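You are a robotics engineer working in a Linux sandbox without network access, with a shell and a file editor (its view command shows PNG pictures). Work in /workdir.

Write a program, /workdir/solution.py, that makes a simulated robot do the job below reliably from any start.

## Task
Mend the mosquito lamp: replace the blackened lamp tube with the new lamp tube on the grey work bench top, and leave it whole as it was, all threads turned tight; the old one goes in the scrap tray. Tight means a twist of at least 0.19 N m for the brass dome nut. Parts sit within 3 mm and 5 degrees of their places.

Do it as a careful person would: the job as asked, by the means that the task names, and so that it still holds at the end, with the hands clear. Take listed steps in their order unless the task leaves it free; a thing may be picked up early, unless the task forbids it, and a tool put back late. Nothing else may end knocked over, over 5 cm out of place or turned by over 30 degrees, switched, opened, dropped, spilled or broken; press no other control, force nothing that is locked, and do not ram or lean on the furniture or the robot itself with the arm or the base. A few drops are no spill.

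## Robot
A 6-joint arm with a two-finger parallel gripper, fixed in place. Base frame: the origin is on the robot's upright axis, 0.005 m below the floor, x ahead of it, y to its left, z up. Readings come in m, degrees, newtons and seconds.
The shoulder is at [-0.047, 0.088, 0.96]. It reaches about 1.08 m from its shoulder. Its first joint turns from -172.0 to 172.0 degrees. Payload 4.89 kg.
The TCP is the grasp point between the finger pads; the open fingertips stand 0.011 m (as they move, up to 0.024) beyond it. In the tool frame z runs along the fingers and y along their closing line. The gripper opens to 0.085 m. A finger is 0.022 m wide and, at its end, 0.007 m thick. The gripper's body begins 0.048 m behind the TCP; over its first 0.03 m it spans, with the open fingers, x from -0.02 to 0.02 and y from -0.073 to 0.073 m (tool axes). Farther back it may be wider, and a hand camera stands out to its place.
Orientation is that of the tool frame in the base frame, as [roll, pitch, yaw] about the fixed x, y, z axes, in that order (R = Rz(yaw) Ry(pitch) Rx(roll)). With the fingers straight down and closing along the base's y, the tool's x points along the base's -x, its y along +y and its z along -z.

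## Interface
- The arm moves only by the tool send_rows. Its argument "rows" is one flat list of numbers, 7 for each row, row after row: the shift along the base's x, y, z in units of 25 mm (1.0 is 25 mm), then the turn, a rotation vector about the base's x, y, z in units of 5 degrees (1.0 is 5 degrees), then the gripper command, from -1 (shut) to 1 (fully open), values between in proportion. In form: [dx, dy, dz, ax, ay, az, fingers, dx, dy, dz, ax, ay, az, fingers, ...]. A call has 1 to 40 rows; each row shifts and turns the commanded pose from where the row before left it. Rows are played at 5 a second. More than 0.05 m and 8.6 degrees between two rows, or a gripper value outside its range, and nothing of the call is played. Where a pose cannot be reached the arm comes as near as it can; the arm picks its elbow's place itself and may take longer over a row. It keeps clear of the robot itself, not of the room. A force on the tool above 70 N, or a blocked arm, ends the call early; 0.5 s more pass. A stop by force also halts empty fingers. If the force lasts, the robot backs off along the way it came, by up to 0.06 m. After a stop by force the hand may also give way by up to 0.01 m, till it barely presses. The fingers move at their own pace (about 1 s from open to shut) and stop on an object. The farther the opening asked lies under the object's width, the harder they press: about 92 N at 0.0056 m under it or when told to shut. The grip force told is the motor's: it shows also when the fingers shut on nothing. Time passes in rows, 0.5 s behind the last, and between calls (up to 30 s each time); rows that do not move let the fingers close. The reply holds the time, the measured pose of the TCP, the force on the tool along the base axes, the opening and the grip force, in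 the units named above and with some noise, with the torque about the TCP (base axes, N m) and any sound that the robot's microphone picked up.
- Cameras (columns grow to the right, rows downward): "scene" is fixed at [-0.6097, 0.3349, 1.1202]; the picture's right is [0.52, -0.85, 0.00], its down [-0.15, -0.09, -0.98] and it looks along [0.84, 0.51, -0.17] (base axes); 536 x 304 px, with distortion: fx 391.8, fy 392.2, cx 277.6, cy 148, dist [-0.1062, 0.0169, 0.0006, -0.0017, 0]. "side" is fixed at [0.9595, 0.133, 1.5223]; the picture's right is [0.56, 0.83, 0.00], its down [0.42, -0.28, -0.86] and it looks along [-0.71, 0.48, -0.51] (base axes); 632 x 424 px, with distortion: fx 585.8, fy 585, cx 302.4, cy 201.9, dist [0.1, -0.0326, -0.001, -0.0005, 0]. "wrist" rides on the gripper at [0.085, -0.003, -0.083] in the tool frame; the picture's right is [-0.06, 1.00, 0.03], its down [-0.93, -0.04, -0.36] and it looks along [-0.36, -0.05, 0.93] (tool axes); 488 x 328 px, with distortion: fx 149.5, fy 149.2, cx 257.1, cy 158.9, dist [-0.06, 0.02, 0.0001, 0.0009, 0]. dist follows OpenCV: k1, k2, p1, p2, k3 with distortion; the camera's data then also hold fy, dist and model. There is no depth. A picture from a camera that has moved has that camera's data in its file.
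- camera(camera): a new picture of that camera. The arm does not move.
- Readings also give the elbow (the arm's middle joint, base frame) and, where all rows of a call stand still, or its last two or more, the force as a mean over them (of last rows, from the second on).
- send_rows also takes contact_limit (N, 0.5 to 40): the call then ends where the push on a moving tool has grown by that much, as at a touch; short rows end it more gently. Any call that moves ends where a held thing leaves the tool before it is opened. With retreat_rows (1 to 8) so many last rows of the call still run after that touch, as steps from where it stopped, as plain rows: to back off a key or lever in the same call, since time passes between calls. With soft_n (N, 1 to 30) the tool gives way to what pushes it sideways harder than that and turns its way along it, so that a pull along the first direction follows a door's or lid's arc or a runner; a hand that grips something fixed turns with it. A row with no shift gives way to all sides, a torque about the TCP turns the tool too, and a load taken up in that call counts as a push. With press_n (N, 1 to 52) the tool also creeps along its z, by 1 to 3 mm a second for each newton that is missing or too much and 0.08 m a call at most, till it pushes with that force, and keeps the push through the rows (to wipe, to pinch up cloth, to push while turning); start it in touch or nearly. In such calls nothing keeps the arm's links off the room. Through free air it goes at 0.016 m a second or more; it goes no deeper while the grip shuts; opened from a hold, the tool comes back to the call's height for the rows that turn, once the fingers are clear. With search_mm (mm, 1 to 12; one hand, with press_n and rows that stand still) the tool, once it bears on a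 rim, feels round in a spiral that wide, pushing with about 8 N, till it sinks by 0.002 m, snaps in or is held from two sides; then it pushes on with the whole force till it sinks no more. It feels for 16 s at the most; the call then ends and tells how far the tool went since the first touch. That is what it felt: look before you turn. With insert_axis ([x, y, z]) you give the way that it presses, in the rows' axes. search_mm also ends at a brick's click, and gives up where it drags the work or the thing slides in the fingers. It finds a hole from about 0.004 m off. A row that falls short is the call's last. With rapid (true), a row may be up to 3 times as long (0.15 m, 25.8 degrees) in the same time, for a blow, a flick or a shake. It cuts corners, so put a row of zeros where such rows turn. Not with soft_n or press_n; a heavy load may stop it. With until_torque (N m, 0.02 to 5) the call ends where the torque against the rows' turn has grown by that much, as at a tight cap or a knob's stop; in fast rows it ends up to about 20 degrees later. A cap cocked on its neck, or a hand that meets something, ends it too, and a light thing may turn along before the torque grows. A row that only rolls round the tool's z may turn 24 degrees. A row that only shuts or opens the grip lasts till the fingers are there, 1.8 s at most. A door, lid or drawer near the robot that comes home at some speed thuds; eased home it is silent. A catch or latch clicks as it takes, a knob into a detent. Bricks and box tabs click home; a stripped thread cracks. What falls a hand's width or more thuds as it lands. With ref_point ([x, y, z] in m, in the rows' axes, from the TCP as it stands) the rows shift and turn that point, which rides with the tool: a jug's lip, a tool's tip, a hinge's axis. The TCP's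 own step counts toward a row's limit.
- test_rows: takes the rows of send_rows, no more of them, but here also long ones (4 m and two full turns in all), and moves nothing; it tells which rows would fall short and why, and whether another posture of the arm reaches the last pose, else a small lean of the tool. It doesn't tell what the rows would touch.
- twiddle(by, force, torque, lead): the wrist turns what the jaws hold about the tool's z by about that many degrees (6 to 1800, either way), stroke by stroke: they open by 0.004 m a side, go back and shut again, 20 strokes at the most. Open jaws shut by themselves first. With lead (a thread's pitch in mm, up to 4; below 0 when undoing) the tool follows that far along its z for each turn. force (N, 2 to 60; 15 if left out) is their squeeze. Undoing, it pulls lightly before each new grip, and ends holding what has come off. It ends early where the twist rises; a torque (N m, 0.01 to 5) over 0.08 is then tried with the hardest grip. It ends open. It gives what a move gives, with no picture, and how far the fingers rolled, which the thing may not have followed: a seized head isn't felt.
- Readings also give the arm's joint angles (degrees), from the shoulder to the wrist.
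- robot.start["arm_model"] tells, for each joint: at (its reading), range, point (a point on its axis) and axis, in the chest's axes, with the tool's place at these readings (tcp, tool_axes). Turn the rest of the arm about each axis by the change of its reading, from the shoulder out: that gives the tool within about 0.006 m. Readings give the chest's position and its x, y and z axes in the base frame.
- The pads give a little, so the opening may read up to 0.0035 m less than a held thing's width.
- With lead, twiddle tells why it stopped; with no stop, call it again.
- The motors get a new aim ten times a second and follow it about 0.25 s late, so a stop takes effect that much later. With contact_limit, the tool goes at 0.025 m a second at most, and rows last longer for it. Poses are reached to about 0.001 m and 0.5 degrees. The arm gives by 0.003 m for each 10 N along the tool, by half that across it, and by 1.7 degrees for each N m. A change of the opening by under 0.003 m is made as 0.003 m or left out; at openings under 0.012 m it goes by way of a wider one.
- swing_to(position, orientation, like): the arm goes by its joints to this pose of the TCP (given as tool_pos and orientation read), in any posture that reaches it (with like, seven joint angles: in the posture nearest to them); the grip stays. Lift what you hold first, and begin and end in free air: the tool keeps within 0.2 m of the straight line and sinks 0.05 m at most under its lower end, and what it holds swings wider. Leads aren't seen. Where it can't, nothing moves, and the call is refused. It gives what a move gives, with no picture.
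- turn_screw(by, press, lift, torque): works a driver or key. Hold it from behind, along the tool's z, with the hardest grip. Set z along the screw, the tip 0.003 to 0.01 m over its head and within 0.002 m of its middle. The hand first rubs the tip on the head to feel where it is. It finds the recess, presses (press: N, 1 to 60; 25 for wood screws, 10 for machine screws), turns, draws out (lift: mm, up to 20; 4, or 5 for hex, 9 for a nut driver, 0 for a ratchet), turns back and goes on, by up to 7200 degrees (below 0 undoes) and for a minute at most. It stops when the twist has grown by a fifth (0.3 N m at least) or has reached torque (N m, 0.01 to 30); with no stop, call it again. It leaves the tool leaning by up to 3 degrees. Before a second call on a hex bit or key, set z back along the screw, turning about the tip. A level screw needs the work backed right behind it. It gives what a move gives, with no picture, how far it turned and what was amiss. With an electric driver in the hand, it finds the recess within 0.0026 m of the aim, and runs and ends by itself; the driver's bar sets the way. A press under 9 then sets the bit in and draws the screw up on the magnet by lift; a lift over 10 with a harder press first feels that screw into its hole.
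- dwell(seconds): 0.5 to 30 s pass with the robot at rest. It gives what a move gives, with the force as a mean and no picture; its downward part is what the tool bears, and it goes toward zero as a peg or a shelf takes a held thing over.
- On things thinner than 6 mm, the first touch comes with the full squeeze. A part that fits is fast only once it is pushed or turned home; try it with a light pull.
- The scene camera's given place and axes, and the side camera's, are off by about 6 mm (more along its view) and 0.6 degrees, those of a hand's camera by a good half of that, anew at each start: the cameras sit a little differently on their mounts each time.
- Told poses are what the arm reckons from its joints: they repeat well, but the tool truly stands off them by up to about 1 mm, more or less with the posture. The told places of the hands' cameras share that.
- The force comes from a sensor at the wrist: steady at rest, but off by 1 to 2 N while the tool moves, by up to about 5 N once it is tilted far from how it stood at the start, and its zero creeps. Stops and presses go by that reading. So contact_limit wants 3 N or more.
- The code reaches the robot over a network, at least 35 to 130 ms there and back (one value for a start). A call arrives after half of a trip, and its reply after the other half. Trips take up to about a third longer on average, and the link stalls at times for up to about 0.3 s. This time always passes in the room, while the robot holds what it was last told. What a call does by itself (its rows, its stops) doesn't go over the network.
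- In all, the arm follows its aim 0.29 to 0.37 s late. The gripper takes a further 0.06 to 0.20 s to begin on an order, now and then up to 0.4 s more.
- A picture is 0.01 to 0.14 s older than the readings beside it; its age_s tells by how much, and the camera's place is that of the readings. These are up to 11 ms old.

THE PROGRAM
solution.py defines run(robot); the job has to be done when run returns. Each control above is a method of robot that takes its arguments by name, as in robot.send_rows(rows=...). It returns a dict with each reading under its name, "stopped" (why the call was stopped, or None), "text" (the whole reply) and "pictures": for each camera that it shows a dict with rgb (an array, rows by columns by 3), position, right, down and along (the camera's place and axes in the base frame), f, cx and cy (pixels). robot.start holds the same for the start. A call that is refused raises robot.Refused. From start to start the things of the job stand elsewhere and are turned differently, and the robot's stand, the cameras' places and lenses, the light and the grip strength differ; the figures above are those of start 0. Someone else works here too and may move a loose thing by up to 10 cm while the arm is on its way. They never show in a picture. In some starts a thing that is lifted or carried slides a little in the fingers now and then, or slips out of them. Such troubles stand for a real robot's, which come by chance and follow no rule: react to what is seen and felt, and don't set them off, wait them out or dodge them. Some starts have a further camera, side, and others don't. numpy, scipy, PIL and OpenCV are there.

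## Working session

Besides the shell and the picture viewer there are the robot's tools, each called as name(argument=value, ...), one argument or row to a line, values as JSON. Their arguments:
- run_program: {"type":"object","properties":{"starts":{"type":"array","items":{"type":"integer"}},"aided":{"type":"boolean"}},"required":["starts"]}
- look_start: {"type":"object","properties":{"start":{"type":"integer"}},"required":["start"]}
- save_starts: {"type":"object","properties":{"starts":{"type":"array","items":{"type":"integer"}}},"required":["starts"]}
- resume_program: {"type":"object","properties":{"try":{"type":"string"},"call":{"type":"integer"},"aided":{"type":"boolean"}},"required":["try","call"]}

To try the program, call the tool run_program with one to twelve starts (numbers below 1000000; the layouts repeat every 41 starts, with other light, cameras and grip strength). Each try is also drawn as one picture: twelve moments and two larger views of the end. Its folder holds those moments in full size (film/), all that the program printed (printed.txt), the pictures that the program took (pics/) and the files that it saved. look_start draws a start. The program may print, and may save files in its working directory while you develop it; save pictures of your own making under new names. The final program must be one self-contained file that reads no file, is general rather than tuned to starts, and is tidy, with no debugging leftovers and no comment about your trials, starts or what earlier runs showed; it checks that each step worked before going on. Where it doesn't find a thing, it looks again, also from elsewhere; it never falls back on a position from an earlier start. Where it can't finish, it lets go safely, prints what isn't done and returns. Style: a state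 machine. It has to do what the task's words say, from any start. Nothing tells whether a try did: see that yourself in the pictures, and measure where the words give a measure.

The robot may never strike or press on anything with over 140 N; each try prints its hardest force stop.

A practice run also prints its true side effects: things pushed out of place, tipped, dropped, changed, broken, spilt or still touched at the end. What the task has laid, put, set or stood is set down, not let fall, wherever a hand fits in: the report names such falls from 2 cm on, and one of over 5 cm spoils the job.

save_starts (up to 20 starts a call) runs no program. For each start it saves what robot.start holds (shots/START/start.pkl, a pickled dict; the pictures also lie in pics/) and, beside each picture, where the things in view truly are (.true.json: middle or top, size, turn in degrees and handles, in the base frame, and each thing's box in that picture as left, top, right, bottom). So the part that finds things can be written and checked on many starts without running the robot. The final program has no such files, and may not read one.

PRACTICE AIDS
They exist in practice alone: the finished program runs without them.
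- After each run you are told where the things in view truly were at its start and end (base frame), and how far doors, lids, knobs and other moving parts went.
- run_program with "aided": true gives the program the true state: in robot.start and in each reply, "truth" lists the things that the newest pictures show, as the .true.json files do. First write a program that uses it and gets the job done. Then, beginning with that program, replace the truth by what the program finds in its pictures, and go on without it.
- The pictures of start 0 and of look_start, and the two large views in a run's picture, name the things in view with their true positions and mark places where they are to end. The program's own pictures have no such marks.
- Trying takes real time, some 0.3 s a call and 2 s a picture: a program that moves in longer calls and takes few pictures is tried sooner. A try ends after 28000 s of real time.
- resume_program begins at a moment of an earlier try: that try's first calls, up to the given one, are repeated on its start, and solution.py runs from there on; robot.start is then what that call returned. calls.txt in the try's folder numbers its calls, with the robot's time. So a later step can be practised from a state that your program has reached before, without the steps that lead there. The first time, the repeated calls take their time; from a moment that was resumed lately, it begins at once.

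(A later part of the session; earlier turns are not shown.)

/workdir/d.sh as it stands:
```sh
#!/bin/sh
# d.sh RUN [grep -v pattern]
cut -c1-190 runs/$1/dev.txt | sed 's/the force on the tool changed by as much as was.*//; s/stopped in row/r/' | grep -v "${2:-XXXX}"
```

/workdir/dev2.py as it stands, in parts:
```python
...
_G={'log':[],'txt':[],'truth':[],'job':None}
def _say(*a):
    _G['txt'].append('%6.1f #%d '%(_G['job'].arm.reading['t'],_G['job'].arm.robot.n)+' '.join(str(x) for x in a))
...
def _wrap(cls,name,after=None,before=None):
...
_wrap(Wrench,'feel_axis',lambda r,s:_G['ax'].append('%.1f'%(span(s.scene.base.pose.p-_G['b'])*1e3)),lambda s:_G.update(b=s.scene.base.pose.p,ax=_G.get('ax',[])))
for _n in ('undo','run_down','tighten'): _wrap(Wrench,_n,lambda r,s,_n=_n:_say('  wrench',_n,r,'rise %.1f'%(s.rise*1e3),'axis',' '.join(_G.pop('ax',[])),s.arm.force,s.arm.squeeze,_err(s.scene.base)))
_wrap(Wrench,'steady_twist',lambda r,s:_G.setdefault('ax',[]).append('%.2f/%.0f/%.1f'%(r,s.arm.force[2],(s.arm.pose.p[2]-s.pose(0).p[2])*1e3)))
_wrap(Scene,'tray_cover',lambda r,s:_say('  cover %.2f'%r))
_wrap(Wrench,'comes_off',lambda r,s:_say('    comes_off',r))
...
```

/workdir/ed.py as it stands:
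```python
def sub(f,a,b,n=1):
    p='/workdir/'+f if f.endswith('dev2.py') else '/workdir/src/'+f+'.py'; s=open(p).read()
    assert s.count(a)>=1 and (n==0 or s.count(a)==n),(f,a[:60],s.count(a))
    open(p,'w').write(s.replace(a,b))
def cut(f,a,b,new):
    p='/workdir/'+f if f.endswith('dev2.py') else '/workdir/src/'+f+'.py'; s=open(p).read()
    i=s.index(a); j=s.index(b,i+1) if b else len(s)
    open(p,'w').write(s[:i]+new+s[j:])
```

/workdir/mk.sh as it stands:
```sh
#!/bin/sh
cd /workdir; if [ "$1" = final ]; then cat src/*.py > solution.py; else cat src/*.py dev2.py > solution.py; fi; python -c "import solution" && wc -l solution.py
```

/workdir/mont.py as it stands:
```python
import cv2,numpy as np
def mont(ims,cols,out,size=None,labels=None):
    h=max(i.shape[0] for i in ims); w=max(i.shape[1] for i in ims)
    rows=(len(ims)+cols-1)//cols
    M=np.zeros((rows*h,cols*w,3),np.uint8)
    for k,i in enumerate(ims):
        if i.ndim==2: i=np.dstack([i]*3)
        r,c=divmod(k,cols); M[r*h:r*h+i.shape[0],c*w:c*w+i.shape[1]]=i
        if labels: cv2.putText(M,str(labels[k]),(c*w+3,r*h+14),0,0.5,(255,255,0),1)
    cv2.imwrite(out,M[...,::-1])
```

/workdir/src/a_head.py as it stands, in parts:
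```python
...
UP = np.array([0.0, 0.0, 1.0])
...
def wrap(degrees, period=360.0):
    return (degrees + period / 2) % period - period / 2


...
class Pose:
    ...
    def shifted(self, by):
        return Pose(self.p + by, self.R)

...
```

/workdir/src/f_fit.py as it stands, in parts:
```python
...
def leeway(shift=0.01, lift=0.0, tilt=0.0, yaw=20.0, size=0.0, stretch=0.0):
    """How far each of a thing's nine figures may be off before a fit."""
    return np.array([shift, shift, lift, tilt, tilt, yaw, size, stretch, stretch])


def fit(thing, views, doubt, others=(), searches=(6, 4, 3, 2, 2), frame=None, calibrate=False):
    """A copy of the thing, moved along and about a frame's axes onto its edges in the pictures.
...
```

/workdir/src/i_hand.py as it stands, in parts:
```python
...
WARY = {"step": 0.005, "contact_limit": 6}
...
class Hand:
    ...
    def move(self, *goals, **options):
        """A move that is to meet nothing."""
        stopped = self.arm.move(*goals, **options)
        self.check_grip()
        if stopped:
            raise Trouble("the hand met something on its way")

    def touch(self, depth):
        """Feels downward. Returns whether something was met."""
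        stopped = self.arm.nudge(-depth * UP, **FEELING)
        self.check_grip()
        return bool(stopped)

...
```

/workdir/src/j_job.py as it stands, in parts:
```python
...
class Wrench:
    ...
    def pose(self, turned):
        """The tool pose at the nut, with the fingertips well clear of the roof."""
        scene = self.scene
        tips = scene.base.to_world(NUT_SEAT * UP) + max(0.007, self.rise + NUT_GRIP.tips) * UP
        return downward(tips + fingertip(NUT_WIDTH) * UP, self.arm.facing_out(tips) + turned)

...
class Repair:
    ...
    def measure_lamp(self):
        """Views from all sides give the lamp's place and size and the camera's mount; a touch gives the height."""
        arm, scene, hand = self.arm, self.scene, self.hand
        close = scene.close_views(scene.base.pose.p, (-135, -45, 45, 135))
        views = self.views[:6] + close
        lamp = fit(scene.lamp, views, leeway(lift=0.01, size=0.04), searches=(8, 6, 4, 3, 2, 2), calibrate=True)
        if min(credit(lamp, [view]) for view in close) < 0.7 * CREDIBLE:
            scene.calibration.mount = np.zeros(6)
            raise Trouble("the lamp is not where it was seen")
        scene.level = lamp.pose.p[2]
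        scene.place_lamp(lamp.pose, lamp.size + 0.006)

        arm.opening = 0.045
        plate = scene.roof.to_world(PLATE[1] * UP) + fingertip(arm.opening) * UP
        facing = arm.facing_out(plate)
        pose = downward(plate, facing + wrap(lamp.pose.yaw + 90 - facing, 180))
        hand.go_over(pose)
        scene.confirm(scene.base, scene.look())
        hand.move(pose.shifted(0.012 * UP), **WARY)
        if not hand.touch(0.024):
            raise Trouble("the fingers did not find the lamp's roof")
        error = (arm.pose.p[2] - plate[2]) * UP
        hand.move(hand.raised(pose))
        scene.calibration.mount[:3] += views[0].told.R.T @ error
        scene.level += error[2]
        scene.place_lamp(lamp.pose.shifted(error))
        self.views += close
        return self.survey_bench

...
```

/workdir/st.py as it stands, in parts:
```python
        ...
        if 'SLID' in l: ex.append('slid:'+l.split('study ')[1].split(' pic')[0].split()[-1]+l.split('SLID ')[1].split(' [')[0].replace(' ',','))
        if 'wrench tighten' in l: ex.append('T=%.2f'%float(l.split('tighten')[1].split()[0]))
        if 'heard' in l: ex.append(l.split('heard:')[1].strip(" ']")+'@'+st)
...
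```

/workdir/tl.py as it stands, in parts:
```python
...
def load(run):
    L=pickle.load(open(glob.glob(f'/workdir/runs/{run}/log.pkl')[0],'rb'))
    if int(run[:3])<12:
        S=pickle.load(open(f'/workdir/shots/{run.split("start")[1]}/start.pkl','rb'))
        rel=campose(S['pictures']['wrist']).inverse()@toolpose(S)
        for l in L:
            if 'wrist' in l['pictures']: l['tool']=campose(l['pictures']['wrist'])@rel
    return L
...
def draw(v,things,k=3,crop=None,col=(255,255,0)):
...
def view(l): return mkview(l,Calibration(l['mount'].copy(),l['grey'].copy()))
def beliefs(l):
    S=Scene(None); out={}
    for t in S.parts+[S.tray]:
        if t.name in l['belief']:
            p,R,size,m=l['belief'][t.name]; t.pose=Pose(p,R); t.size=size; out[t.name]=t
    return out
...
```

run_program(
  starts=[44,50,51,52,53,54,55,56,57,58,59,60],
  aided=true,
)

```text
start 44: the program ran to its end; ended at 415 s after 187 calls; force stops 0; side effects: none; picture: runs/022_start44/film.png
truly, at the start (base frame, m): mosquito lamp base middle [0.476, 0.749, 0.819], turned -74.0 degrees; lamp tube middle [0.279, 0.852, 0.787], turned 78.0 degrees; lamp tube middle [0.469, 0.771, 0.806], turned -74.0 degrees; lamp cage middle [0.476, 0.749, 0.813], turned -74.0 degrees; lamp roof middle [0.476, 0.749, 0.875], turned -74.0 degrees; brass dome nut middle [0.476, 0.749, 0.899], turned 86.0 degrees; blackened lamp tube middle [0.482, 0.727, 0.806], turned -74.0 degrees; scrap tray top [0.626, 0.629, 0.742], turned -37.0 degrees; tennis ball middle [0.16, 0.762, 0.775], turned 28.0 degrees; brown lost property dish middle [0.16, 0.762, 0.751], turned 28.0 degrees
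truly, at the end (base frame, m): mosquito lamp base middle [0.476, 0.749, 0.819], turned -74.0 degrees; lamp tube middle [0.279, 0.852, 0.787], turned 78.0 degrees; lamp tube middle [0.469, 0.771, 0.806], turned -74.0 degrees; lamp cage middle [0.476, 0.749, 0.813], turned -74.0 degrees; lamp roof middle [0.476, 0.749, 0.875], turned -74.0 degrees; brass dome nut middle [0.476, 0.749, 0.899], turned 86.0 degrees; blackened lamp tube middle [0.482, 0.727, 0.806], turned -74.0 degrees; scrap tray top [0.626, 0.629, 0.742], turned -37.0 degrees; scrap tray middle [0.626, 0.629, 0.751], turned -37.0 degrees; lamp leaflet middle [0.609, 0.987, 0.861], turned -44.0 degrees; tennis ball middle [0.16, 0.762, 0.775], turned 28.0 degrees; brown lost property dish middle [0.16, 0.762, 0.751], turned 28.0 degrees; pink pump middle [0.185, 0.987, 0.796], turned -32.0 degrees; yellow pump head middle [0.145, 0.915, 0.748], turned -78.0 degrees
measure_lamp: the lamp is not where it was seen
measure_lamp: the lamp is not where it was seen
measure_lamp: the lamp is not where it was seen
measure_lamp: the lamp is not where it was seen
measure_lamp: the lamp is not where it was seen
measure_lamp: the lamp is not where it was seen
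Not done: the new tube is not on the lamp; the blackened tube is not in the scrap tray; the dome nut is not tightened

start 50: the program ran to its end; ended at 935 s after 415 calls; force stops 0; side effects: none; picture: runs/022_start50/film.png
truly, at the start (base frame, m): mosquito lamp base middle [0.107, 0.641, 0.813], turned -16.0 degrees; lamp tube middle [-0.061, 0.845, 0.783], turned -162.0 degrees; lamp tube middle [0.087, 0.647, 0.802], turned -16.0 degrees; lamp cage middle [0.107, 0.641, 0.808], turned -16.0 degrees; lamp roof middle [0.107, 0.641, 0.866], turned -16.0 degrees; brass dome nut middle [0.107, 0.641, 0.887], turned -16.0 degrees; blackened lamp tube middle [0.128, 0.635, 0.802], turned -16.0 degrees; scrap tray top [0.103, 0.775, 0.741], turned -9.0 degrees; tennis ball middle [-0.21, 0.62, 0.773], turned -16.0 degrees; brown lost property dish middle [-0.21, 0.62, 0.749], turned -16.0 degrees; scrap tray middle [0.103, 0.775, 0.75], turned -9.0 degrees; yellow pump head middle [-0.204, 0.754, 0.747], turned -15.0 degrees
truly, at the end (base frame, m): mosquito lamp base middle [0.107, 0.641, 0.813], turned -16.0 degrees; lamp tube middle [0.128, 0.635, 0.802], turned -17.0 degrees; lamp tube middle [0.087, 0.647, 0.802], turned -16.0 degrees; lamp cage middle [0.108, 0.641, 0.808], turned -16.0 degrees; lamp roof middle [0.107, 0.64, 0.866], turned -17.0 degrees; brass dome nut middle [0.107, 0.641, 0.887], turned 157.0 degrees; blackened lamp tube middle [0.11, 0.775, 0.747], turned 171.0 degrees; scrap tray top [0.097, 0.777, 0.741], turned -9.0 degrees; scrap tray middle [0.097, 0.777, 0.75], turned -9.0 degrees; tennis ball middle [-0.21, 0.62, 0.773], turned -16.0 degrees; brown lost property dish middle [-0.21, 0.62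, 0.749], turned -16.0 degrees; yellow pump head middle [-0.204, 0.754, 0.747], turned -15.0 degrees; lamp leaflet middle [0.111, 1.018, 0.872], turned 4.0 degrees
Traceback (most recent call last):
  File "solution.py", line 1755, in run
    J.run()
    ~~~~~^^
  File "solution.py", line 1457, in run
    state, upset = state(), False
                   ~~~~~^^
  File "solution.py", line 1711, in g
    r=f(*a,**k)
  File "solution.py", line 1657, in tighten_nut
    if self.wrench.tighten(twist, press):
       ~~~~~~~~~~~~~~~~~~~^^^^^^^^^^^^^^
  File "solution.py", line 1712, in g
    if after: after(r,*a,**k)
              ~~~~~^^^^^^^^^^
TypeError: <lambda>() takes from 2 to 3 positional arguments but 4 were given

start 51: the program ran to its end; ended at 955 s after 403 calls; force stops 0; side effects: none; picture: runs/022_start51/film.png
truly, at the start (base frame, m): mosquito lamp base middle [0.03, 0.697, 0.809], turned 22.0 degrees; lamp tube middle [-0.302, 0.758, 0.779], turned 106.0 degrees; lamp tube middle [0.01, 0.689, 0.797], turned 22.0 degrees; lamp cage middle [0.03, 0.697, 0.804], turned 22.0 degrees; lamp roof middle [0.03, 0.697, 0.861], turned 22.0 degrees; brass dome nut middle [0.03, 0.697, 0.882], turned -101.0 degrees; blackened lamp tube middle [0.05, 0.705, 0.797], turned 22.0 degrees; scrap tray top [0.176, 0.823, 0.737], turned -5.0 degrees; tennis ball middle [-0.216, 0.663, 0.77], turned -4.0 degrees; brown lost property dish middle [-0.216, 0.663, 0.746], turned -4.0 degrees
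truly, at the end (base frame, m): mosquito lamp base middle [0.03, 0.697, 0.809], turned 22.0 degrees; lamp tube middle [0.05, 0.704, 0.797], turned -158.0 degrees; lamp tube middle [0.01, 0.689, 0.797], turned 22.0 degrees; lamp cage middle [0.03, 0.696, 0.804], turned 22.0 degrees; lamp roof middle [0.03, 0.697, 0.861], turned 22.0 degrees; brass dome nut middle [0.03, 0.697, 0.882], turned -97.0 degrees; blackened lamp tube middle [0.171, 0.824, 0.744], turned 174.0 degrees; scrap tray top [0.184, 0.822, 0.737], turned -5.0 degrees; scrap tray middle [0.184, 0.822, 0.747], turned -5.0 degrees; tennis ball middle [-0.216, 0.663, 0.77], turned -4.0 degrees; brown lost property dish middle [-0.216, 0.663, 0.746], turned -4.0 degrees; lamp leaflet middle [0.024, 1.057, 0.874], turned 6.0 degrees
fit_roof: the roof is not where it was
Traceback (most recent call last):
  File "solution.py", line 1755, in run
    J.run()
    ~~~~~^^
  File "solution.py", line 1457, in run
    state, upset = state(), False
                   ~~~~~^^
  File "solution.py", line 1711, in g
    r=f(*a,**k)
  File "solution.py", line 1657, in tighten_nut
    if self.wrench.tighten(twist, press):
       ~~~~~~~~~~~~~~~~~~~^^^^^^^^^^^^^^
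  File "solution.py", line 1712, in g
    if after: after(r,*a,**k)
              ~~~~~^^^^^^^^^^
TypeError: <lambda>() takes from 2 to 3 positional arguments but 4 were given

start 52: the program ran to its end; ended at 880 s after 420 calls; force stops 0; side effects: none; picture: runs/022_start52/film.png
truly, at the start (base frame, m): mosquito lamp base middle [0.507, 0.658, 0.818], turned -45.0 degrees; lamp tube middle [0.552, 0.532, 0.786], turned 33.0 degrees; lamp tube middle [0.491, 0.674, 0.806], turned -45.0 degrees; lamp cage middle [0.507, 0.658, 0.813], turned -45.0 degrees; lamp roof middle [0.507, 0.658, 0.874], turned -45.0 degrees; brass dome nut middle [0.507, 0.658, 0.896], turned -45.0 degrees; blackened lamp tube middle [0.523, 0.641, 0.806], turned -45.0 degrees; scrap tray top [0.677, 0.543, 0.741], turned -42.0 degrees
truly, at the end (base frame, m): mosquito lamp base middle [0.507, 0.658, 0.818], turned -45.0 degrees; lamp tube middle [0.523, 0.641, 0.806], turned 134.0 degrees; lamp tube middle [0.491, 0.674, 0.806], turned -45.0 degrees; lamp cage middle [0.507, 0.657, 0.813], turned -46.0 degrees; lamp roof middle [0.507, 0.658, 0.874], turned -45.0 degrees; brass dome nut middle [0.507, 0.658, 0.896], turned -143.0 degrees; blackened lamp tube middle [0.686, 0.545, 0.749], turned -41.0 degrees; scrap tray top [0.677, 0.543, 0.741], turned -42.0 degrees; lamp leaflet middle [0.671, 0.826, 0.864], turned -26.0 degrees; scrap tray middle [0.677, 0.543, 0.751], turned -42.0 degrees; tennis ball middle [0.251, 0.707, 0.774], turned -72.0 degrees; brown lost property dish middle [0.251, 0.707, 0.75], turned -72.0 degrees; pink pump middle [0.284, 0.959, 0.8], turned -40.0 degrees; yellow pump head middle [0.202, 0.865, 0.749], turned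 -57.0 degrees; thumb nut middle [0.143, 0.783, 0.749], turned -62.0 degrees; yellow pump middle [0.242, 0.993, 0.8], turned -40.0 degrees
Traceback (most recent call last):
  File "solution.py", line 1755, in run
    J.run()
    ~~~~~^^
  File "solution.py", line 1457, in run
    state, upset = state(), False
                   ~~~~~^^
  File "solution.py", line 1711, in g
    r=f(*a,**k)
  File "solution.py", line 1657, in tighten_nut
    if self.wrench.tighten(twist, press):
       ~~~~~~~~~~~~~~~~~~~^^^^^^^^^^^^^^
  File "solution.py", line 1712, in g
    if after: after(r,*a,**k)
              ~~~~~^^^^^^^^^^
TypeError: <lambda>() takes from 2 to 3 positional arguments but 4 were given

start 53: the program ran to its end; ended at 1159 s after 555 calls; force stops 0; side effects: none; picture: runs/022_start53/film.png
truly, at the start (base frame, m): mosquito lamp base middle [0.28, 0.606, 0.819], turned -11.0 degrees; lamp tube middle [0.15, 0.606, 0.788], turned -39.0 degrees; lamp tube middle [0.259, 0.61, 0.807], turned -11.0 degrees; lamp cage middle [0.28, 0.606, 0.814], turned -11.0 degrees; lamp roof middle [0.28, 0.606, 0.873], turned -11.0 degrees; brass dome nut middle [0.28, 0.606, 0.896], turned -30.0 degrees; blackened lamp tube middle [0.302, 0.602, 0.807], turned -11.0 degrees; scrap tray top [0.346, 0.763, 0.745], turned 5.0 degrees; tennis ball middle [-0.113, 0.727, 0.778], turned -35.0 degrees; brown lost property dish middle [-0.113, 0.727, 0.753], turned -35.0 degrees; thumb nut middle [-0.23, 0.698, 0.751], turned 21.0 degrees
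truly, at the end (base frame, m): mosquito lamp base middle [0.278, 0.606, 0.819], turned -14.0 degrees; lamp tube middle [0.299, 0.6, 0.807], turned -14.0 degrees; lamp tube middle [0.257, 0.61, 0.807], turned -14.0 degrees; lamp cage middle [0.278, 0.605, 0.814], turned -14.0 degrees; lamp roof middle [0.278, 0.606, 0.873], turned -14.0 degrees; brass dome nut middle [0.278, 0.606, 0.895], turned 46.0 degrees; blackened lamp tube middle [0.34, 0.763, 0.752], turned -176.0 degrees; scrap tray top [0.351, 0.763, 0.745], turned 5.0 degrees; scrap tray middle [0.351, 0.763, 0.754], turned 5.0 degrees; lamp leaflet middle [0.193, 0.993, 0.877], turned -2.0 degrees; tennis ball middle [-0.113, 0.727, 0.778], turned -35.0 degrees
fit_roof: the roof is not where it was
fit_roof: the roof did not go into its seat
Traceback (most recent call last):
  File "solution.py", line 1755, in run
    J.run()
    ~~~~~^^
  File "solution.py", line 1457, in run
    state, upset = state(), False
                   ~~~~~^^
  File "solution.py", line 1711, in g
    r=f(*a,**k)
  File "solution.py", line 1657, in tighten_nut
    if self.wrench.tighten(twist, press):
       ~~~~~~~~~~~~~~~~~~~^^^^^^^^^^^^^^
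  File "solution.py", line 1712, in g
    if after: after(r,*a,**k)
              ~~~~~^^^^^^^^^^
TypeError: <lambda>() takes from 2 to 3 positional arguments but 4 were given

start 54: the program ran to its end; ended at 924 s after 439 calls; force stops 0; side effects: none; picture: runs/022_start54/film.png
truly, at the start (base frame, m): mosquito lamp base middle [0.45, 0.499, 0.814], turned -50.0 degrees; lamp tube middle [0.333, 0.607, 0.781], turned -35.0 degrees; lamp tube middle [0.436, 0.516, 0.801], turned -50.0 degrees; lamp cage middle [0.45, 0.499, 0.808], turned -50.0 degrees; lamp roof middle [0.45, 0.499, 0.87], turned -50.0 degrees; brass dome nut middle [0.45, 0.499, 0.892], turned -50.0 degrees; blackened lamp tube middle [0.465, 0.481, 0.801], turned -50.0 degrees; scrap tray top [0.453, 0.687, 0.736], turned 122.0 degrees
truly, at the end (base frame, m): mosquito lamp base middle [0.45, 0.499, 0.814], turned -50.0 degrees; lamp tube middle [0.466, 0.481, 0.801], turned -50.0 degrees; lamp tube middle [0.436, 0.516, 0.801], turned -50.0 degrees; lamp cage middle [0.451, 0.498, 0.808], turned -50.0 degrees; lamp roof middle [0.451, 0.498, 0.87], turned -51.0 degrees; brass dome nut middle [0.45, 0.499, 0.892], turned 62.0 degrees; blackened lamp tube middle [0.451, 0.692, 0.744], turned -58.0 degrees; scrap tray top [0.453, 0.687, 0.736], turned 122.0 degrees; scrap tray middle [0.453, 0.687, 0.747], turned 122.0 degrees
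Traceback (most recent call last):
  File "solution.py", line 1755, in run
    J.run()
    ~~~~~^^
  File "solution.py", line 1457, in run
    state, upset = state(), False
                   ~~~~~^^
  File "solution.py", line 1711, in g
    r=f(*a,**k)
  File "solution.py", line 1657, in tighten_nut
    if self.wrench.tighten(twist, press):
       ~~~~~~~~~~~~~~~~~~~^^^^^^^^^^^^^^
  File "solution.py", line 1712, in g
    if after: after(r,*a,**k)
              ~~~~~^^^^^^^^^^
TypeError: <lambda>() takes from 2 to 3 positional arguments but 4 were given

start 55: the program ran to its end; ended at 912 s after 413 calls; force stops 0; side effects: none; picture: runs/022_start55/film.png
truly, at the start (base frame, m): mosquito lamp base middle [0.219, 0.775, 0.82], turned -7.0 degrees; lamp tube middle [0.085, 0.817, 0.788], turned 58.0 degrees; lamp tube middle [0.196, 0.778, 0.808], turned -7.0 degrees; lamp cage middle [0.219, 0.775, 0.815], turned -7.0 degrees; lamp roof middle [0.219, 0.775, 0.877], turned -7.0 degrees; brass dome nut middle [0.219, 0.775, 0.901], turned -58.0 degrees; blackened lamp tube middle [0.242, 0.772, 0.808], turned -7.0 degrees; scrap tray top [0.224, 0.629, 0.743], turned 114.0 degrees; scrap tray middle [0.224, 0.629, 0.752], turned 114.0 degrees
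truly, at the end (base frame, m): mosquito lamp base middle [0.219, 0.775, 0.82], turned -7.0 degrees; lamp tube middle [0.241, 0.772, 0.808], turned 172.0 degrees; lamp tube middle [0.196, 0.778, 0.808], turned -7.0 degrees; lamp cage middle [0.219, 0.776, 0.815], turned -8.0 degrees; lamp roof middle [0.218, 0.775, 0.877], turned -7.0 degrees; brass dome nut middle [0.219, 0.775, 0.899], turned 25.0 degrees; blackened lamp tube middle [0.223, 0.632, 0.75], turned -66.0 degrees; scrap tray top [0.224, 0.629, 0.743], turned 114.0 degrees; scrap tray middle [0.224, 0.629, 0.752], turned 114.0 degrees; lamp leaflet middle [0.222, 1.045, 0.882], turned -19.0 degrees; tennis ball middle [-0.082, 0.656, 0.776], turned -58.0 degrees; brown lost property dish middle [-0.082, 0.656, 0.752], turned -58.0 degrees; pink pump middle [-0.177, 0.9, 0.803], turned -11.0 degrees; yellow pump head middle [-0.176, 0.742, 0.75], turned 3.0 degrees
Traceback (most recent call last):
  File "solution.py", line 1755, in run
    J.run()
    ~~~~~^^
  File "solution.py", line 1457, in run
    state, upset = state(), False
                   ~~~~~^^
  File "solution.py", line 1711, in g
    r=f(*a,**k)
  File "solution.py", line 1657, in tighten_nut
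    if self.wrench.tighten(twist, press):
       ~~~~~~~~~~~~~~~~~~~^^^^^^^^^^^^^^
  File "solution.py", line 1712, in g
    if after: after(r,*a,**k)
              ~~~~~^^^^^^^^^^
TypeError: <lambda>() takes from 2 to 3 positional arguments but 4 were given

start 56: the program ran to its end; ended at 907 s after 416 calls; force stops 0; side effects: none; picture: runs/022_start56/film.png
truly, at the start (base frame, m): mosquito lamp base middle [0.014, 0.886, 0.823], turned 2.0 degrees; lamp tube middle [-0.004, 0.779, 0.792], turned 136.0 degrees; lamp tube middle [-0.007, 0.886, 0.811], turned 2.0 degrees; lamp cage middle [0.014, 0.886, 0.818], turned 2.0 degrees; lamp roof middle [0.014, 0.886, 0.877], turned 2.0 degrees; brass dome nut middle [0.014, 0.886, 0.898], turned -128.0 degrees; blackened lamp tube middle [0.036, 0.887, 0.811], turned 2.0 degrees; scrap tray top [0.18, 0.883, 0.749], turned 15.0 degrees
truly, at the end (base frame, m): mosquito lamp base middle [0.014, 0.886, 0.823], turned 2.0 degrees; lamp tube middle [0.036, 0.887, 0.811], turned -178.0 degrees; lamp tube middle [-0.007, 0.886, 0.811], turned 2.0 degrees; lamp cage middle [0.015, 0.886, 0.818], turned 2.0 degrees; lamp roof middle [0.015, 0.887, 0.876], turned 2.0 degrees; brass dome nut middle [0.014, 0.886, 0.898], turned 97.0 degrees; blackened lamp tube middle [0.179, 0.882, 0.756], turned 15.0 degrees; scrap tray top [0.183, 0.884, 0.749], turned 15.0 degrees; lamp leaflet middle [-0.039, 1.097, 0.883], turned 3.0 degrees; scrap tray middle [0.183, 0.884, 0.759], turned 15.0 degrees; yellow pump head middle [-0.321, 0.83, 0.756], turned 23.0 degrees; pink pump middle [-0.385, 0.914, 0.805], turned 3.0 degrees; tennis ball middle [-0.327, 0.688, 0.783], turned 7.0 degrees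; brown lost property dish middle [-0.327, 0.688, 0.759], turned 7.0 degrees
Traceback (most recent call last):
  File "solution.py", line 1755, in run
    J.run()
    ~~~~~^^
  File "solution.py", line 1457, in run
    state, upset = state(), False
                   ~~~~~^^
  File "solution.py", line 1711, in g
    r=f(*a,**k)
  File "solution.py", line 1657, in tighten_nut
    if self.wrench.tighten(twist, press):
       ~~~~~~~~~~~~~~~~~~~^^^^^^^^^^^^^^
  File "solution.py", line 1712, in g
    if after: after(r,*a,**k)
              ~~~~~^^^^^^^^^^
TypeError: <lambda>() takes from 2 to 3 positional arguments but 4 were given

start 57: the program ran to its end; ended at 691 s after 325 calls; force stops 0; side effects: none; picture: runs/022_start57/film.png
truly, at the start (base frame, m): mosquito lamp base middle [0.111, 0.664, 0.824], turned -51.0 degrees; lamp tube middle [-0.067, 0.873, 0.792], turned 23.0 degrees; lamp tube middle [0.097, 0.682, 0.812], turned -51.0 degrees; lamp cage middle [0.111, 0.664, 0.819], turned -51.0 degrees; lamp roof middle [0.111, 0.664, 0.88], turned -51.0 degrees; brass dome nut middle [0.111, 0.664, 0.904], turned 158.0 degrees; blackened lamp tube middle [0.125, 0.647, 0.812], turned -51.0 degrees; scrap tray top [0.338, 0.704, 0.748], turned -1.0 degrees; tennis ball middle [-0.115, 0.678, 0.781], turned 12.0 degrees; brown lost property dish middle [-0.115, 0.678, 0.757], turned 12.0 degrees
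truly, at the end (base frame, m): mosquito lamp base middle [0.111, 0.665, 0.824], turned -48.0 degrees; lamp tube middle [-0.067, 0.873, 0.792], turned 23.0 degrees; lamp tube middle [0.096, 0.682, 0.812], turned -48.0 degrees; lamp cage middle [0.064, 0.824, 0.799], turned -105.0 degrees; lamp roof middle [0.199, 0.801, 0.756], turned 20.0 degrees; brass dome nut middle [0.264, 0.592, 0.754], turned -121.0 degrees; blackened lamp tube middle [0.335, 0.703, 0.763], turned -91.0 degrees; scrap tray top [0.338, 0.704, 0.748], turned -1.0 degrees; tennis ball middle [-0.115, 0.678, 0.781], turned 12.0 degrees; brown lost property dish middle [-0.115, 0.678, 0.757], turned 12.0 degrees; scrap tray middle [0.338, 0.704, 0.758], turned -1.0 degrees; lamp leaflet middle [0.167, 1.041, 0.875], turned -18.0 degrees; yellow pump head middle [-0.198, 0.827, 0.754], turned -58.0 degrees; pink pump middle [-0.203, 0.894, 0.801], turned -12.0 degrees; teal pump head middle [-0.243, 0.767, 0.754], turned -42.0 degrees; thumb nut middle [-0.276, 0.672, 0.755], turned -66.0 degrees
scrap_old_tube: the hand met something on its way
scrap_old_tube: the blackened tube is not where it was
scrap_old_tube: the blackened tube is not where it was
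scrap_old_tube: the blackened tube is not where it was
scrap_old_tube: the blackened tube is not where it was
scrap_old_tube: the blackened tube is not where it was
Not done: the new tube is not on the lamp; the cage is not on the lamp; the roof is not on the lamp; the dome nut is not on the lamp; the blackened tube is not in the scrap tray; the dome nut is not tightened

start 58: the program ran to its end; ended at 940 s after 418 calls; force stops 0; side effects: none; picture: runs/022_start58/film.png
truly, at the start (base frame, m): mosquito lamp base middle [0.534, 0.579, 0.827], turned -38.0 degrees; lamp tube middle [0.511, 0.766, 0.795], turned 41.0 degrees; lamp tube middle [0.516, 0.593, 0.814], turned -38.0 degrees; lamp cage middle [0.534, 0.579, 0.821], turned -38.0 degrees; lamp roof middle [0.534, 0.579, 0.881], turned -38.0 degrees; brass dome nut middle [0.534, 0.579, 0.903], turned -38.0 degrees; blackened lamp tube middle [0.551, 0.566, 0.814], turned -38.0 degrees; scrap tray top [0.674, 0.653, 0.751], turned -128.0 degrees
truly, at the end (base frame, m): mosquito lamp base middle [0.534, 0.579, 0.827], turned -38.0 degrees; lamp tube middle [0.551, 0.565, 0.814], turned 143.0 degrees; lamp tube middle [0.516, 0.593, 0.814], turned -38.0 degrees; lamp cage middle [0.534, 0.579, 0.821], turned -38.0 degrees; lamp roof middle [0.534, 0.579, 0.881], turned -39.0 degrees; brass dome nut middle [0.534, 0.579, 0.903], turned -65.0 degrees; blackened lamp tube middle [0.67, 0.646, 0.758], turned -128.0 degrees; scrap tray top [0.674, 0.653, 0.751], turned -128.0 degrees; scrap tray middle [0.674, 0.653, 0.761], turned -128.0 degrees; tennis ball middle [0.297, 0.736, 0.784], turned 0.0 degrees; brown lost property dish middle [0.297, 0.736, 0.76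], turned 0.0 degrees; lamp leaflet middle [0.686, 0.914, 0.875], turned -33.0 degrees
Traceback (most recent call last):
  File "solution.py", line 1755, in run
    J.run()
    ~~~~~^^
  File "solution.py", line 1457, in run
    state, upset = state(), False
                   ~~~~~^^
  File "solution.py", line 1711, in g
    r=f(*a,**k)
  File "solution.py", line 1657, in tighten_nut
    if self.wrench.tighten(twist, press):
       ~~~~~~~~~~~~~~~~~~~^^^^^^^^^^^^^^
  File "solution.py", line 1712, in g
    if after: after(r,*a,**k)
              ~~~~~^^^^^^^^^^
TypeError: <lambda>() takes from 2 to 3 positional arguments but 4 were given

start 59: the program ran to its end; ended at 883 s after 401 calls; force stops 0; side effects: none; picture: runs/022_start59/film.png
truly, at the start (base frame, m): mosquito lamp base middle [0.249, 0.644, 0.819], turned -18.0 degrees; lamp tube middle [0.407, 0.663, 0.788], turned -108.0 degrees; lamp tube middle [0.228, 0.65, 0.807], turned -18.0 degrees; lamp cage middle [0.249, 0.644, 0.813], turned -18.0 degrees; lamp roof middle [0.249, 0.644, 0.872], turned -18.0 degrees; brass dome nut middle [0.249, 0.644, 0.893], turned -18.0 degrees; blackened lamp tube middle [0.269, 0.637, 0.807], turned -18.0 degrees; scrap tray top [0.455, 0.792, 0.745], turned -10.0 degrees; scrap tray middle [0.455, 0.792, 0.755], turned -10.0 degrees; tennis ball middle [-0.071, 0.742, 0.778], turned -62.0 degrees
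truly, at the end (base frame, m): mosquito lamp base middle [0.249, 0.643, 0.819], turned -18.0 degrees; lamp tube middle [0.27, 0.637, 0.807], turned -17.0 degrees; lamp tube middle [0.228, 0.65, 0.807], turned -18.0 degrees; lamp cage middle [0.249, 0.644, 0.813], turned -18.0 degrees; lamp roof middle [0.249, 0.644, 0.872], turned -18.0 degrees; brass dome nut middle [0.249, 0.643, 0.893], turned -67.0 degrees; blackened lamp tube middle [0.451, 0.791, 0.752], turned 170.0 degrees; scrap tray top [0.457, 0.791, 0.745], turned -9.0 degrees; scrap tray middle [0.457, 0.791, 0.755], turned -9.0 degrees; tennis ball middle [-0.071, 0.742, 0.778], turned -62.0 degrees; lamp leaflet middle [0.245, 1.008, 0.875], turned -5.0 degrees; brown lost property dish middle [-0.071, 0.742, 0.754], turned -62.0 degrees
Traceback (most recent call last):
  File "solution.py", line 1755, in run
    J.run()
    ~~~~~^^
  File "solution.py", line 1457, in run
    state, upset = state(), False
                   ~~~~~^^
  File "solution.py", line 1711, in g
    r=f(*a,**k)
  File "solution.py", line 1657, in tighten_nut
    if self.wrench.tighten(twist, press):
       ~~~~~~~~~~~~~~~~~~~^^^^^^^^^^^^^^
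  File "solution.py", line 1712, in g
    if after: after(r,*a,**k)
              ~~~~~^^^^^^^^^^
TypeError: <lambda>() takes from 2 to 3 positional arguments but 4 were given

start 60: the program ran to its end; ended at 935 s after 430 calls; force stops 0; side effects: none; picture: runs/022_start60/film.png
truly, at the start (base frame, m): mosquito lamp base middle [0.321, 0.548, 0.824], turned -23.0 degrees; lamp tube middle [0.43, 0.529, 0.792], turned -149.0 degrees; lamp tube middle [0.3, 0.557, 0.812], turned -23.0 degrees; lamp cage middle [0.321, 0.548, 0.819], turned -23.0 degrees; lamp roof middle [0.321, 0.548, 0.88], turned -23.0 degrees; brass dome nut middle [0.321, 0.548, 0.903], turned -104.0 degrees; blackened lamp tube middle [0.342, 0.539, 0.812], turned -23.0 degrees; scrap tray top [0.538, 0.623, 0.748], turned -28.0 degrees
truly, at the end (base frame, m): mosquito lamp base middle [0.321, 0.548, 0.824], turned -23.0 degrees; lamp tube middle [0.342, 0.539, 0.812], turned -24.0 degrees; lamp tube middle [0.3, 0.557, 0.812], turned -23.0 degrees; lamp cage middle [0.321, 0.548, 0.819], turned -23.0 degrees; lamp roof middle [0.321, 0.549, 0.88], turned -23.0 degrees; brass dome nut middle [0.321, 0.548, 0.902], turned 79.0 degrees; blackened lamp tube middle [0.532, 0.626, 0.755], turned 152.0 degrees; scrap tray top [0.538, 0.623, 0.748], turned -28.0 degrees; scrap tray middle [0.538, 0.623, 0.757], turned -28.0 degrees; lamp leaflet middle [0.491, 0.858, 0.874], turned -33.0 degrees; tennis ball middle [0.071, 0.78, 0.781], turned -56.0 degrees; brown lost property dish middle [0.071, 0.78, 0.757], turned -56.0 degrees
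Traceback (most recent call last):
  File "solution.py", line 1755, in run
    J.run()
    ~~~~~^^
  File "solution.py", line 1457, in run
    state, upset = state(), False
                   ~~~~~^^
  File "solution.py", line 1711, in g
    r=f(*a,**k)
  File "solution.py", line 1657, in tighten_nut
    if self.wrench.tighten(twist, press):
       ~~~~~~~~~~~~~~~~~~~^^^^^^^^^^^^^^
  File "solution.py", line 1712, in g
    if after: after(r,*a,**k)
              ~~~~~^^^^^^^^^^
TypeError: <lambda>() takes from 2 to 3 positional arguments but 4 were given
```

```bash
cd /workdir && python - <<'E'
from ed import *
sub('j_job','''        views = self.views[:6] + close
        lamp = fit(scene.lamp, views, leeway(lift=0.01, size=0.04), searches=(8, 6, 4, 3, 2, 2), calibrate=True)
''','''        lamp, searches = scene.lamp, (16, 12, 10, 8, 6, 4, 3, 2, 2)
        for views in (close[1:3], close):
            lamp = fit(lamp, self.views[:6] + views, leeway(lift=0.01, size=0.04), searches=searches, calibrate=True)
''')
sub('j_job','''        hand.move(pose.shifted(0.012 * UP), **WARY)
        if not hand.touch(0.024):''','''        hand.move(pose.shifted(0.024 * UP), **WARY)
        if not hand.touch(0.046):''')
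sub('j_job','views[0].told.R.T','close[0].told.R.T')
s=open('st.py').read().replace("""ex.append('T=%.2f'%float(l.split('tighten')[1].split()[0]))""","""ex.append('T='+l.split('tighten')[1].split()[0][0])
        if 'nutyaw' in l: ex.append('('+l.split('nutyaw')[1].strip()+')')
        if ' cover' in l: ex.append('c'+l.split()[-1])
        if 'PRINT' in l and 'mended' not in l: ex.append('<'+l.split('PRINT ')[1][:60]+'>')""");open('st.py','w').write(s)
sub('dev2.py',"_wrap(Scene,'tray_cover'","""def _ny(*a):
    T={t['name']:t for t in _G['truth'] if 'centre' in t}
    if 'brass dome nut' in T and 'mosquito lamp base' in T: _say('  nutyaw %.0f'%wrap(T['brass dome nut']['yaw']-T['mosquito lamp base']['yaw']))
_wrap(Wrench,'approach',lambda r,s,t:_G['state']=='tighten_nut' and _ny())
_wrap(Repair,'inspect',lambda r,s:_ny())
_wrap(Scene,'tray_cover'""")
sub('dev2.py',"_wrap(Wrench,_n,lambda r,s,_n=_n:","_wrap(Wrench,_n,lambda r,s,*a,_n=_n:")
E
./mk.sh; python st.py '022_*' m; ./d.sh 022_start57 | sed -n '/tell_tubes/,$p' | head -50
```

```text
1767 solution.py
022_start44 find_lamp[0,0,0,0,0,0] measure_lamp[0,0,0,0,0,0] recover[0,0,0,0,0] <measure_lamp: the lamp is not where it was seen> <measure_lamp: the lamp is not where it was seen> <measure_lamp: the lamp is not where it was seen> <measure_lamp: the lamp is not where it was seen> <measure_lamp: the lamp is not where it was seen> <measure_lamp: the lamp is not where it was seen> <Not done: the new tube is not on the lamp; the blackened tub>
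022_start50 scrap_old_tube[0,0] cage[2] roof[2] c0.27 CRASH
022_start51 scrap_old_tube[0,0] roof[0,1] c0.22 <fit_roof: the roof is not where it was> CRASH
   moved lamp roof 52 fit_roof [0.065 0.004 0.   ]
022_start52 scrap_old_tube[0,0] new_tube[2] cage[8] slid:tube[-0.0,0.0,0.0] c0.24 slid:tube[0.0,-0.0,0.0] slid:cage[-1.4,0.1,8.1] CRASH
022_start53 scrap_old_tube[0,0] new_tube[2] roof[0,18,1] recover[0,0] c0.22 <fit_roof: the roof is not where it was> <fit_roof: the roof did not go into its seat> CRASH
   moved lamp roof 52 fit_roof [-0.064  0.001  0.   ]
022_start54 scrap_old_tube[0,0] new_tube[2] roof[4] c0.29 CRASH
022_start55 scrap_old_tube[0,0] cage[2] c0.33 CRASH
022_start56 scrap_old_tube[0,0] slid:cage[0.1,-0.3,16.3] c0.24 CRASH
022_start57 scrap_old_tube[0,0,0,0,0,0,0] recover[0,0,0,0,0] slid:cage[-0.2,0.5,5.8] slid:tube[0.0,-0.0,-0.0] c0.07 <scrap_old_tube: the hand met something on its way> c0.07 <scrap_old_tube: the blackened tube is not where it was> c0.07 <scrap_old_tube: the blackened tube is not where it was> c0.07 <scrap_old_tube: the blackened tube is not where it was> c0.07 <scrap_old_tube: the blackened tube is not where it was> c0.06 <scrap_old_tube: the blackened tube is not where it was> <Not done: the new tube is not on the lamp; the cage is not o>
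022_start58 scrap_old_tube[0,0] c0.34 slid:tube[-0.0,0.0,0.0] slid:cage[-0.9,-0.4,6.7] CRASH
022_start59 scrap_old_tube[0,0] c0.26 CRASH
022_start60 scrap_old_tube[0,0] c0.27 slid:tube[-0.0,-0.0,0.0] CRASH
 323.6 #147 STATE tell_tubes_apart
 329.9 #151   confirm lamp base pic 30 0.75 0.75/0.59@0 0.42/0.42@31 d [0.3 -0.6] 2.3 ERR[0.2 -0.8 -0.5] yaw -0.7 tilt 0.0/0
 329.9 #151     soot 0.08
 329.9 #151     soot 0.10
 329.9 #151     soot 1.52
 329.9 #151     soot 1.06
 329.9 #151 STATE scrap_old_tube
 337.8 #155   recognise scrap tray pic 32 2 0.77/0.88@0 0.66/0.89@15 0.53/0.91@14 0.41/0.50@17 ERR[-3.1 -1.9 -0.7] yaw 0.2 tilt 0.0/0
 344.4 #158   confirm lamp base pic 33 0.75 0.75/0.18@0 0.53/0.12@37 d [0.3 -0.7] 2.9 ERR[0.2 -0.9 -0.5] yaw -0.2 tilt 0.0/0
 352.4 #161   close blackened tube gap-w -0.1 21.0 [-0.29  0.04  0.19] j6 -57
 363.9 #165   study blackened tube pic 34 0.78 0.76 0.66 0.61 0.54 0.51 0.50 ERR[1.1 0.2 -1.0] yaw -3.7 tilt 25.0/25 SLID [0.0 -0.0 -0.0] [-0.0 0.0 -3.9] -> ERR[1.1 0.2 -1.0] yaw 0.7 tilt 25
 363.9 #165   confirm scrap tray pic 34 0.77 0.77/0.86@0 0.60/0.90@22 d [-0.7 0.4] -0.1 ERR[-3.8 -1.5 -0.7] yaw 0.1 tilt 0.0/0
 372.1 #167       stop r 18: 
 376.3 #167     touch True bottom 7.6
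 376.3 #168       stop r 25: the held thing left the tool; the commanded pose is [-0.2, -0.4, 0.1] z 0.0333 
 386.7 #170 STATE scrap_old_tube
 393.6 #174   recognise scrap tray pic 36 2 0.77/0.86@0 0.67/0.88@15 0.50/0.91@16 0.41/0.46@17 ERR[-3.4 -1.9 -0.7] yaw 0.1 tilt 0.0/0
 399.9 #178   cover 0.07
 405.8 #182   recognise blackened tube pic 40 2 0.37/0.23@0 0.35/0.02@272 0.33/0.22@8 0.33/0.19@10 NONE
 421.8 #194   recognise blackened tube pic 46 6 0.51/0.25@0 0.49/0.20@14 0.44/0.14@21 0.36/0.08@14 ERR[-214.5 -46.1 49.0] yaw 43.7 tilt 0.0/93
 434.3 #198   recognise blackened tube pic 48 2 0.46/0.85@0 0.44/0.45@97 0.44/0.50@99 0.42/0.45@24 ERR[-225.5 -30.4 28.8] yaw 0.9 tilt 0.0/93
 441.4 #201   confirm blackened tube pic 49 0.34 0.34/0.70@0 0.31/0.55@10 d [2.4 -5.2] -2.8 ERR[-223.2 -35.6 28.8] yaw -1.9 tilt 0.0/93
 442.6 #203       stop r 4: 
 443.9 #203 PRINT scrap_old_tube: the hand met something on its way
 443.9 #203 STATE recover
 456.1 #210   recognise lamp base pic 51 2 0.83/0.42@0 0.41/0.54@31 0.36/0.57@33 0.34/0.46@27 ERR[0.0 -0.5 -0.5] yaw -0.2 tilt 0.0/0
 456.1 #210 STATE scrap_old_tube
 464.7 #214   recognise scrap tray pic 53 2 0.77/0.84@0 0.66/0.86@15 0.48/0.88@18 0.41/0.45@17 ERR[-3.2 -1.8 -0.7] yaw 0.2 tilt 0.0/0
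 470.9 #218   cover 0.07
 479.4 #222   recognise blackened tube pic 57 2 0.52/0.34@0 0.43/0.27@10 0.43/0.36@5 0.42/0.43@8 ERR[-217.6 -36.7 28.8] yaw -24.4 tilt 0.0/93
 489.9 #225   confirm blackened tube pic 58 0.30 0.35/0.36@0 0.24/0.59@6 FAILED ERR[-217.6 -36.7 28.8] yaw -24.4 tilt 0.0/93
 489.9 #225 PRINT scrap_old_tube: the blackened tube is not where it was
 489.9 #225 STATE recover
 504.8 #232   recognise lamp base pic 60 2 0.83/0.42@0 0.42/0.54@30 0.36/0.56@33 0.35/0.45@27 ERR[0.0 -0.4 -0.5] yaw -0.1 tilt 0.0/0
 504.8 #232 STATE scrap_old_tube
 513.0 #236   recognise scrap tray pic 62 2 0.79/0.84@0 0.68/0.86@15 0.55/0.89@13 0.40/0.46@17 ERR[-3.2 -1.9 -0.7] yaw 0.2 tilt 0.0/0
 519.2 #240   cover 0.07
 527.8 #244   recognise blackened tube pic 66 2 0.55/0.00@0 0.47/0.47@146 0.47/0.37@146 0.45/0.32@150 ERR[-217.3 -37.1 28.8] yaw -82.9 tilt 0.0/93
 539.4 #247   confirm blackened tube pic 67 0.28 0.29/0.72@0 0.19/0.57@7 FAILED ERR[-217.3 -37.1 28.8] yaw -82.9 tilt 0.0/93
 539.4 #247 PRINT scrap_old_tube: the blackened tube is not where it was
 539.4 #247 STATE recover
 551.2 #254   recognise lamp base pic 69 2 0.80/0.41@0 0.43/0.47@32 0.40/0.57@33 0.36/0.57@27 ERR[-0.2 -0.5 -0.5] yaw -0.1 tilt 0.0/0
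 551.2 #254 STATE scrap_old_tube
 559.4 #258   recognise scrap tray pic 71 2 0.79/0.84@0 0.68/0.86@15 0.54/0.90@14 0.41/0.46@17 ERR[-3.2 -1.9 -0.7] yaw 0.3 tilt 0.0/0
 565.6 #262   cover 0.07
 574.1 #266   recognise blackened tube pic 75 2 0.53/0.00@0 0.50/0.36@148 0.49/0.00@1 0.49/0.38@147 ERR[-216.9 -36.6 28.8] yaw -25.3 tilt 0.0/93
 582.2 #269   confirm blackened tube pic 76 0.29 0.44/0.74@0 0.43/0.81@7 FAILED ERR[-216.9 -36.6 28.8] yaw -25.3 tilt 0.0/93
 582.2 #269 PRINT scrap_old_tube: the blackened tube is not where it was
 582.2 #269 STATE recover
 595.9 #276   recognise lamp base pic 78 2 0.81/0.42@0 0.43/0.46@32 0.39/0.57@33 0.37/0.56@27 ERR[0.1 -0.7 -0.5] yaw -0.1 tilt 0.0/0
```

View /workdir/runs/022_start57/film.png

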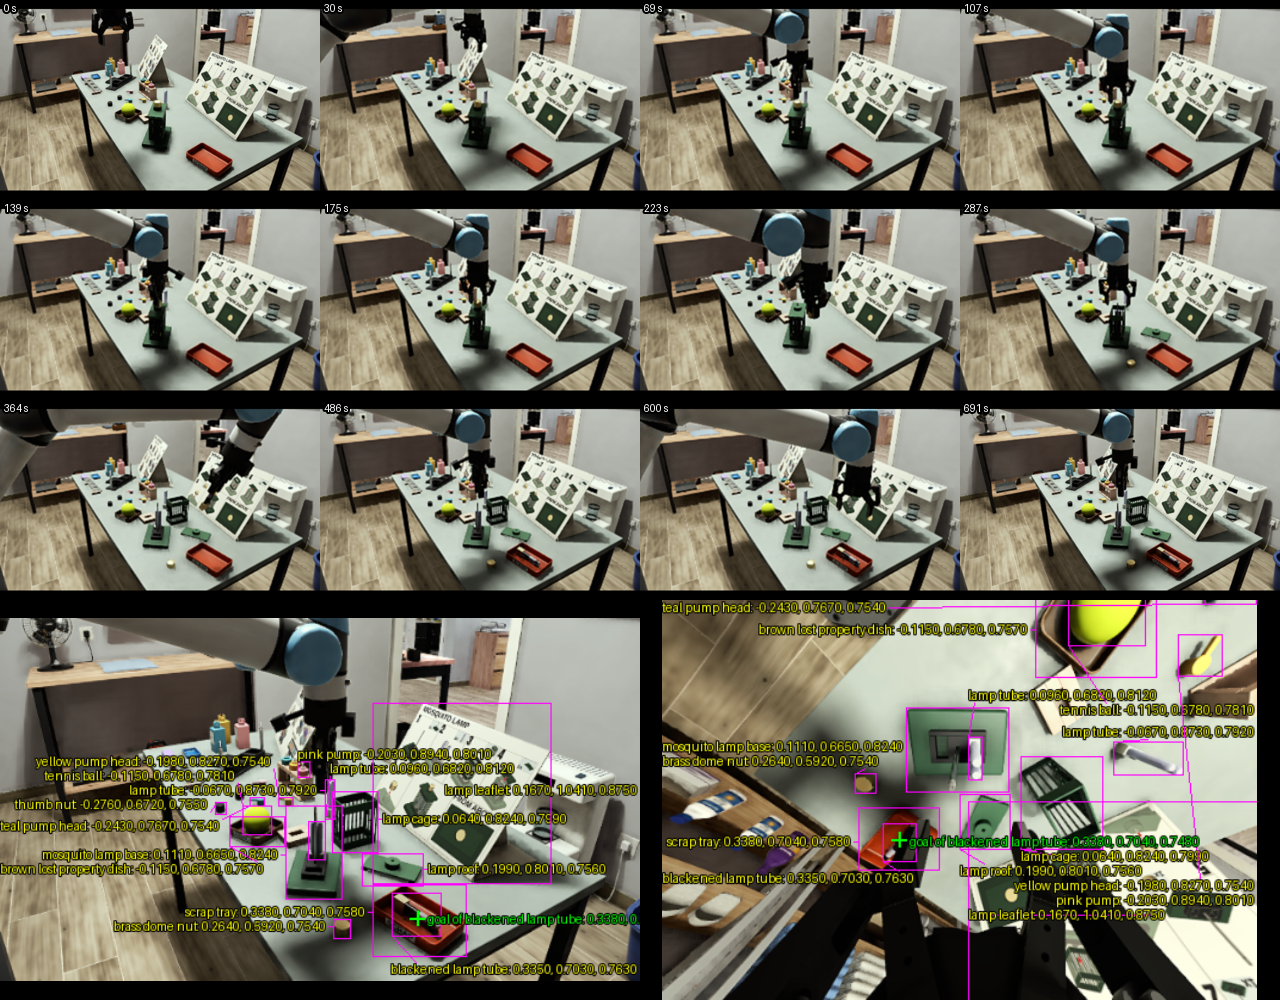

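```bash
cd /workdir && cat > t22.py <<'E'
from tl import *
ims=[];lab=[]
for r in sorted(glob.glob('runs/022_*'))[1:]+['runs/016_start42']:
    run=r.split('/')[-1]; L=load(run)
    I=[i for i,l in enumerate(L) if l['tag']=='scrap_old_tube']
    for i in I[6:8] if len(I)>7 else I[-2:]:
        l=L[i]; v=view(l); B=beliefs(l)
        ims.append(draw(v,[],2.6,(B['scrap tray'].middle,100,100))); lab.append(run[-2:]+':%d'%i)
mont(ims,6,'v/a.png',labels=lab)
E
python t22.py
```

```text
(no output)
```

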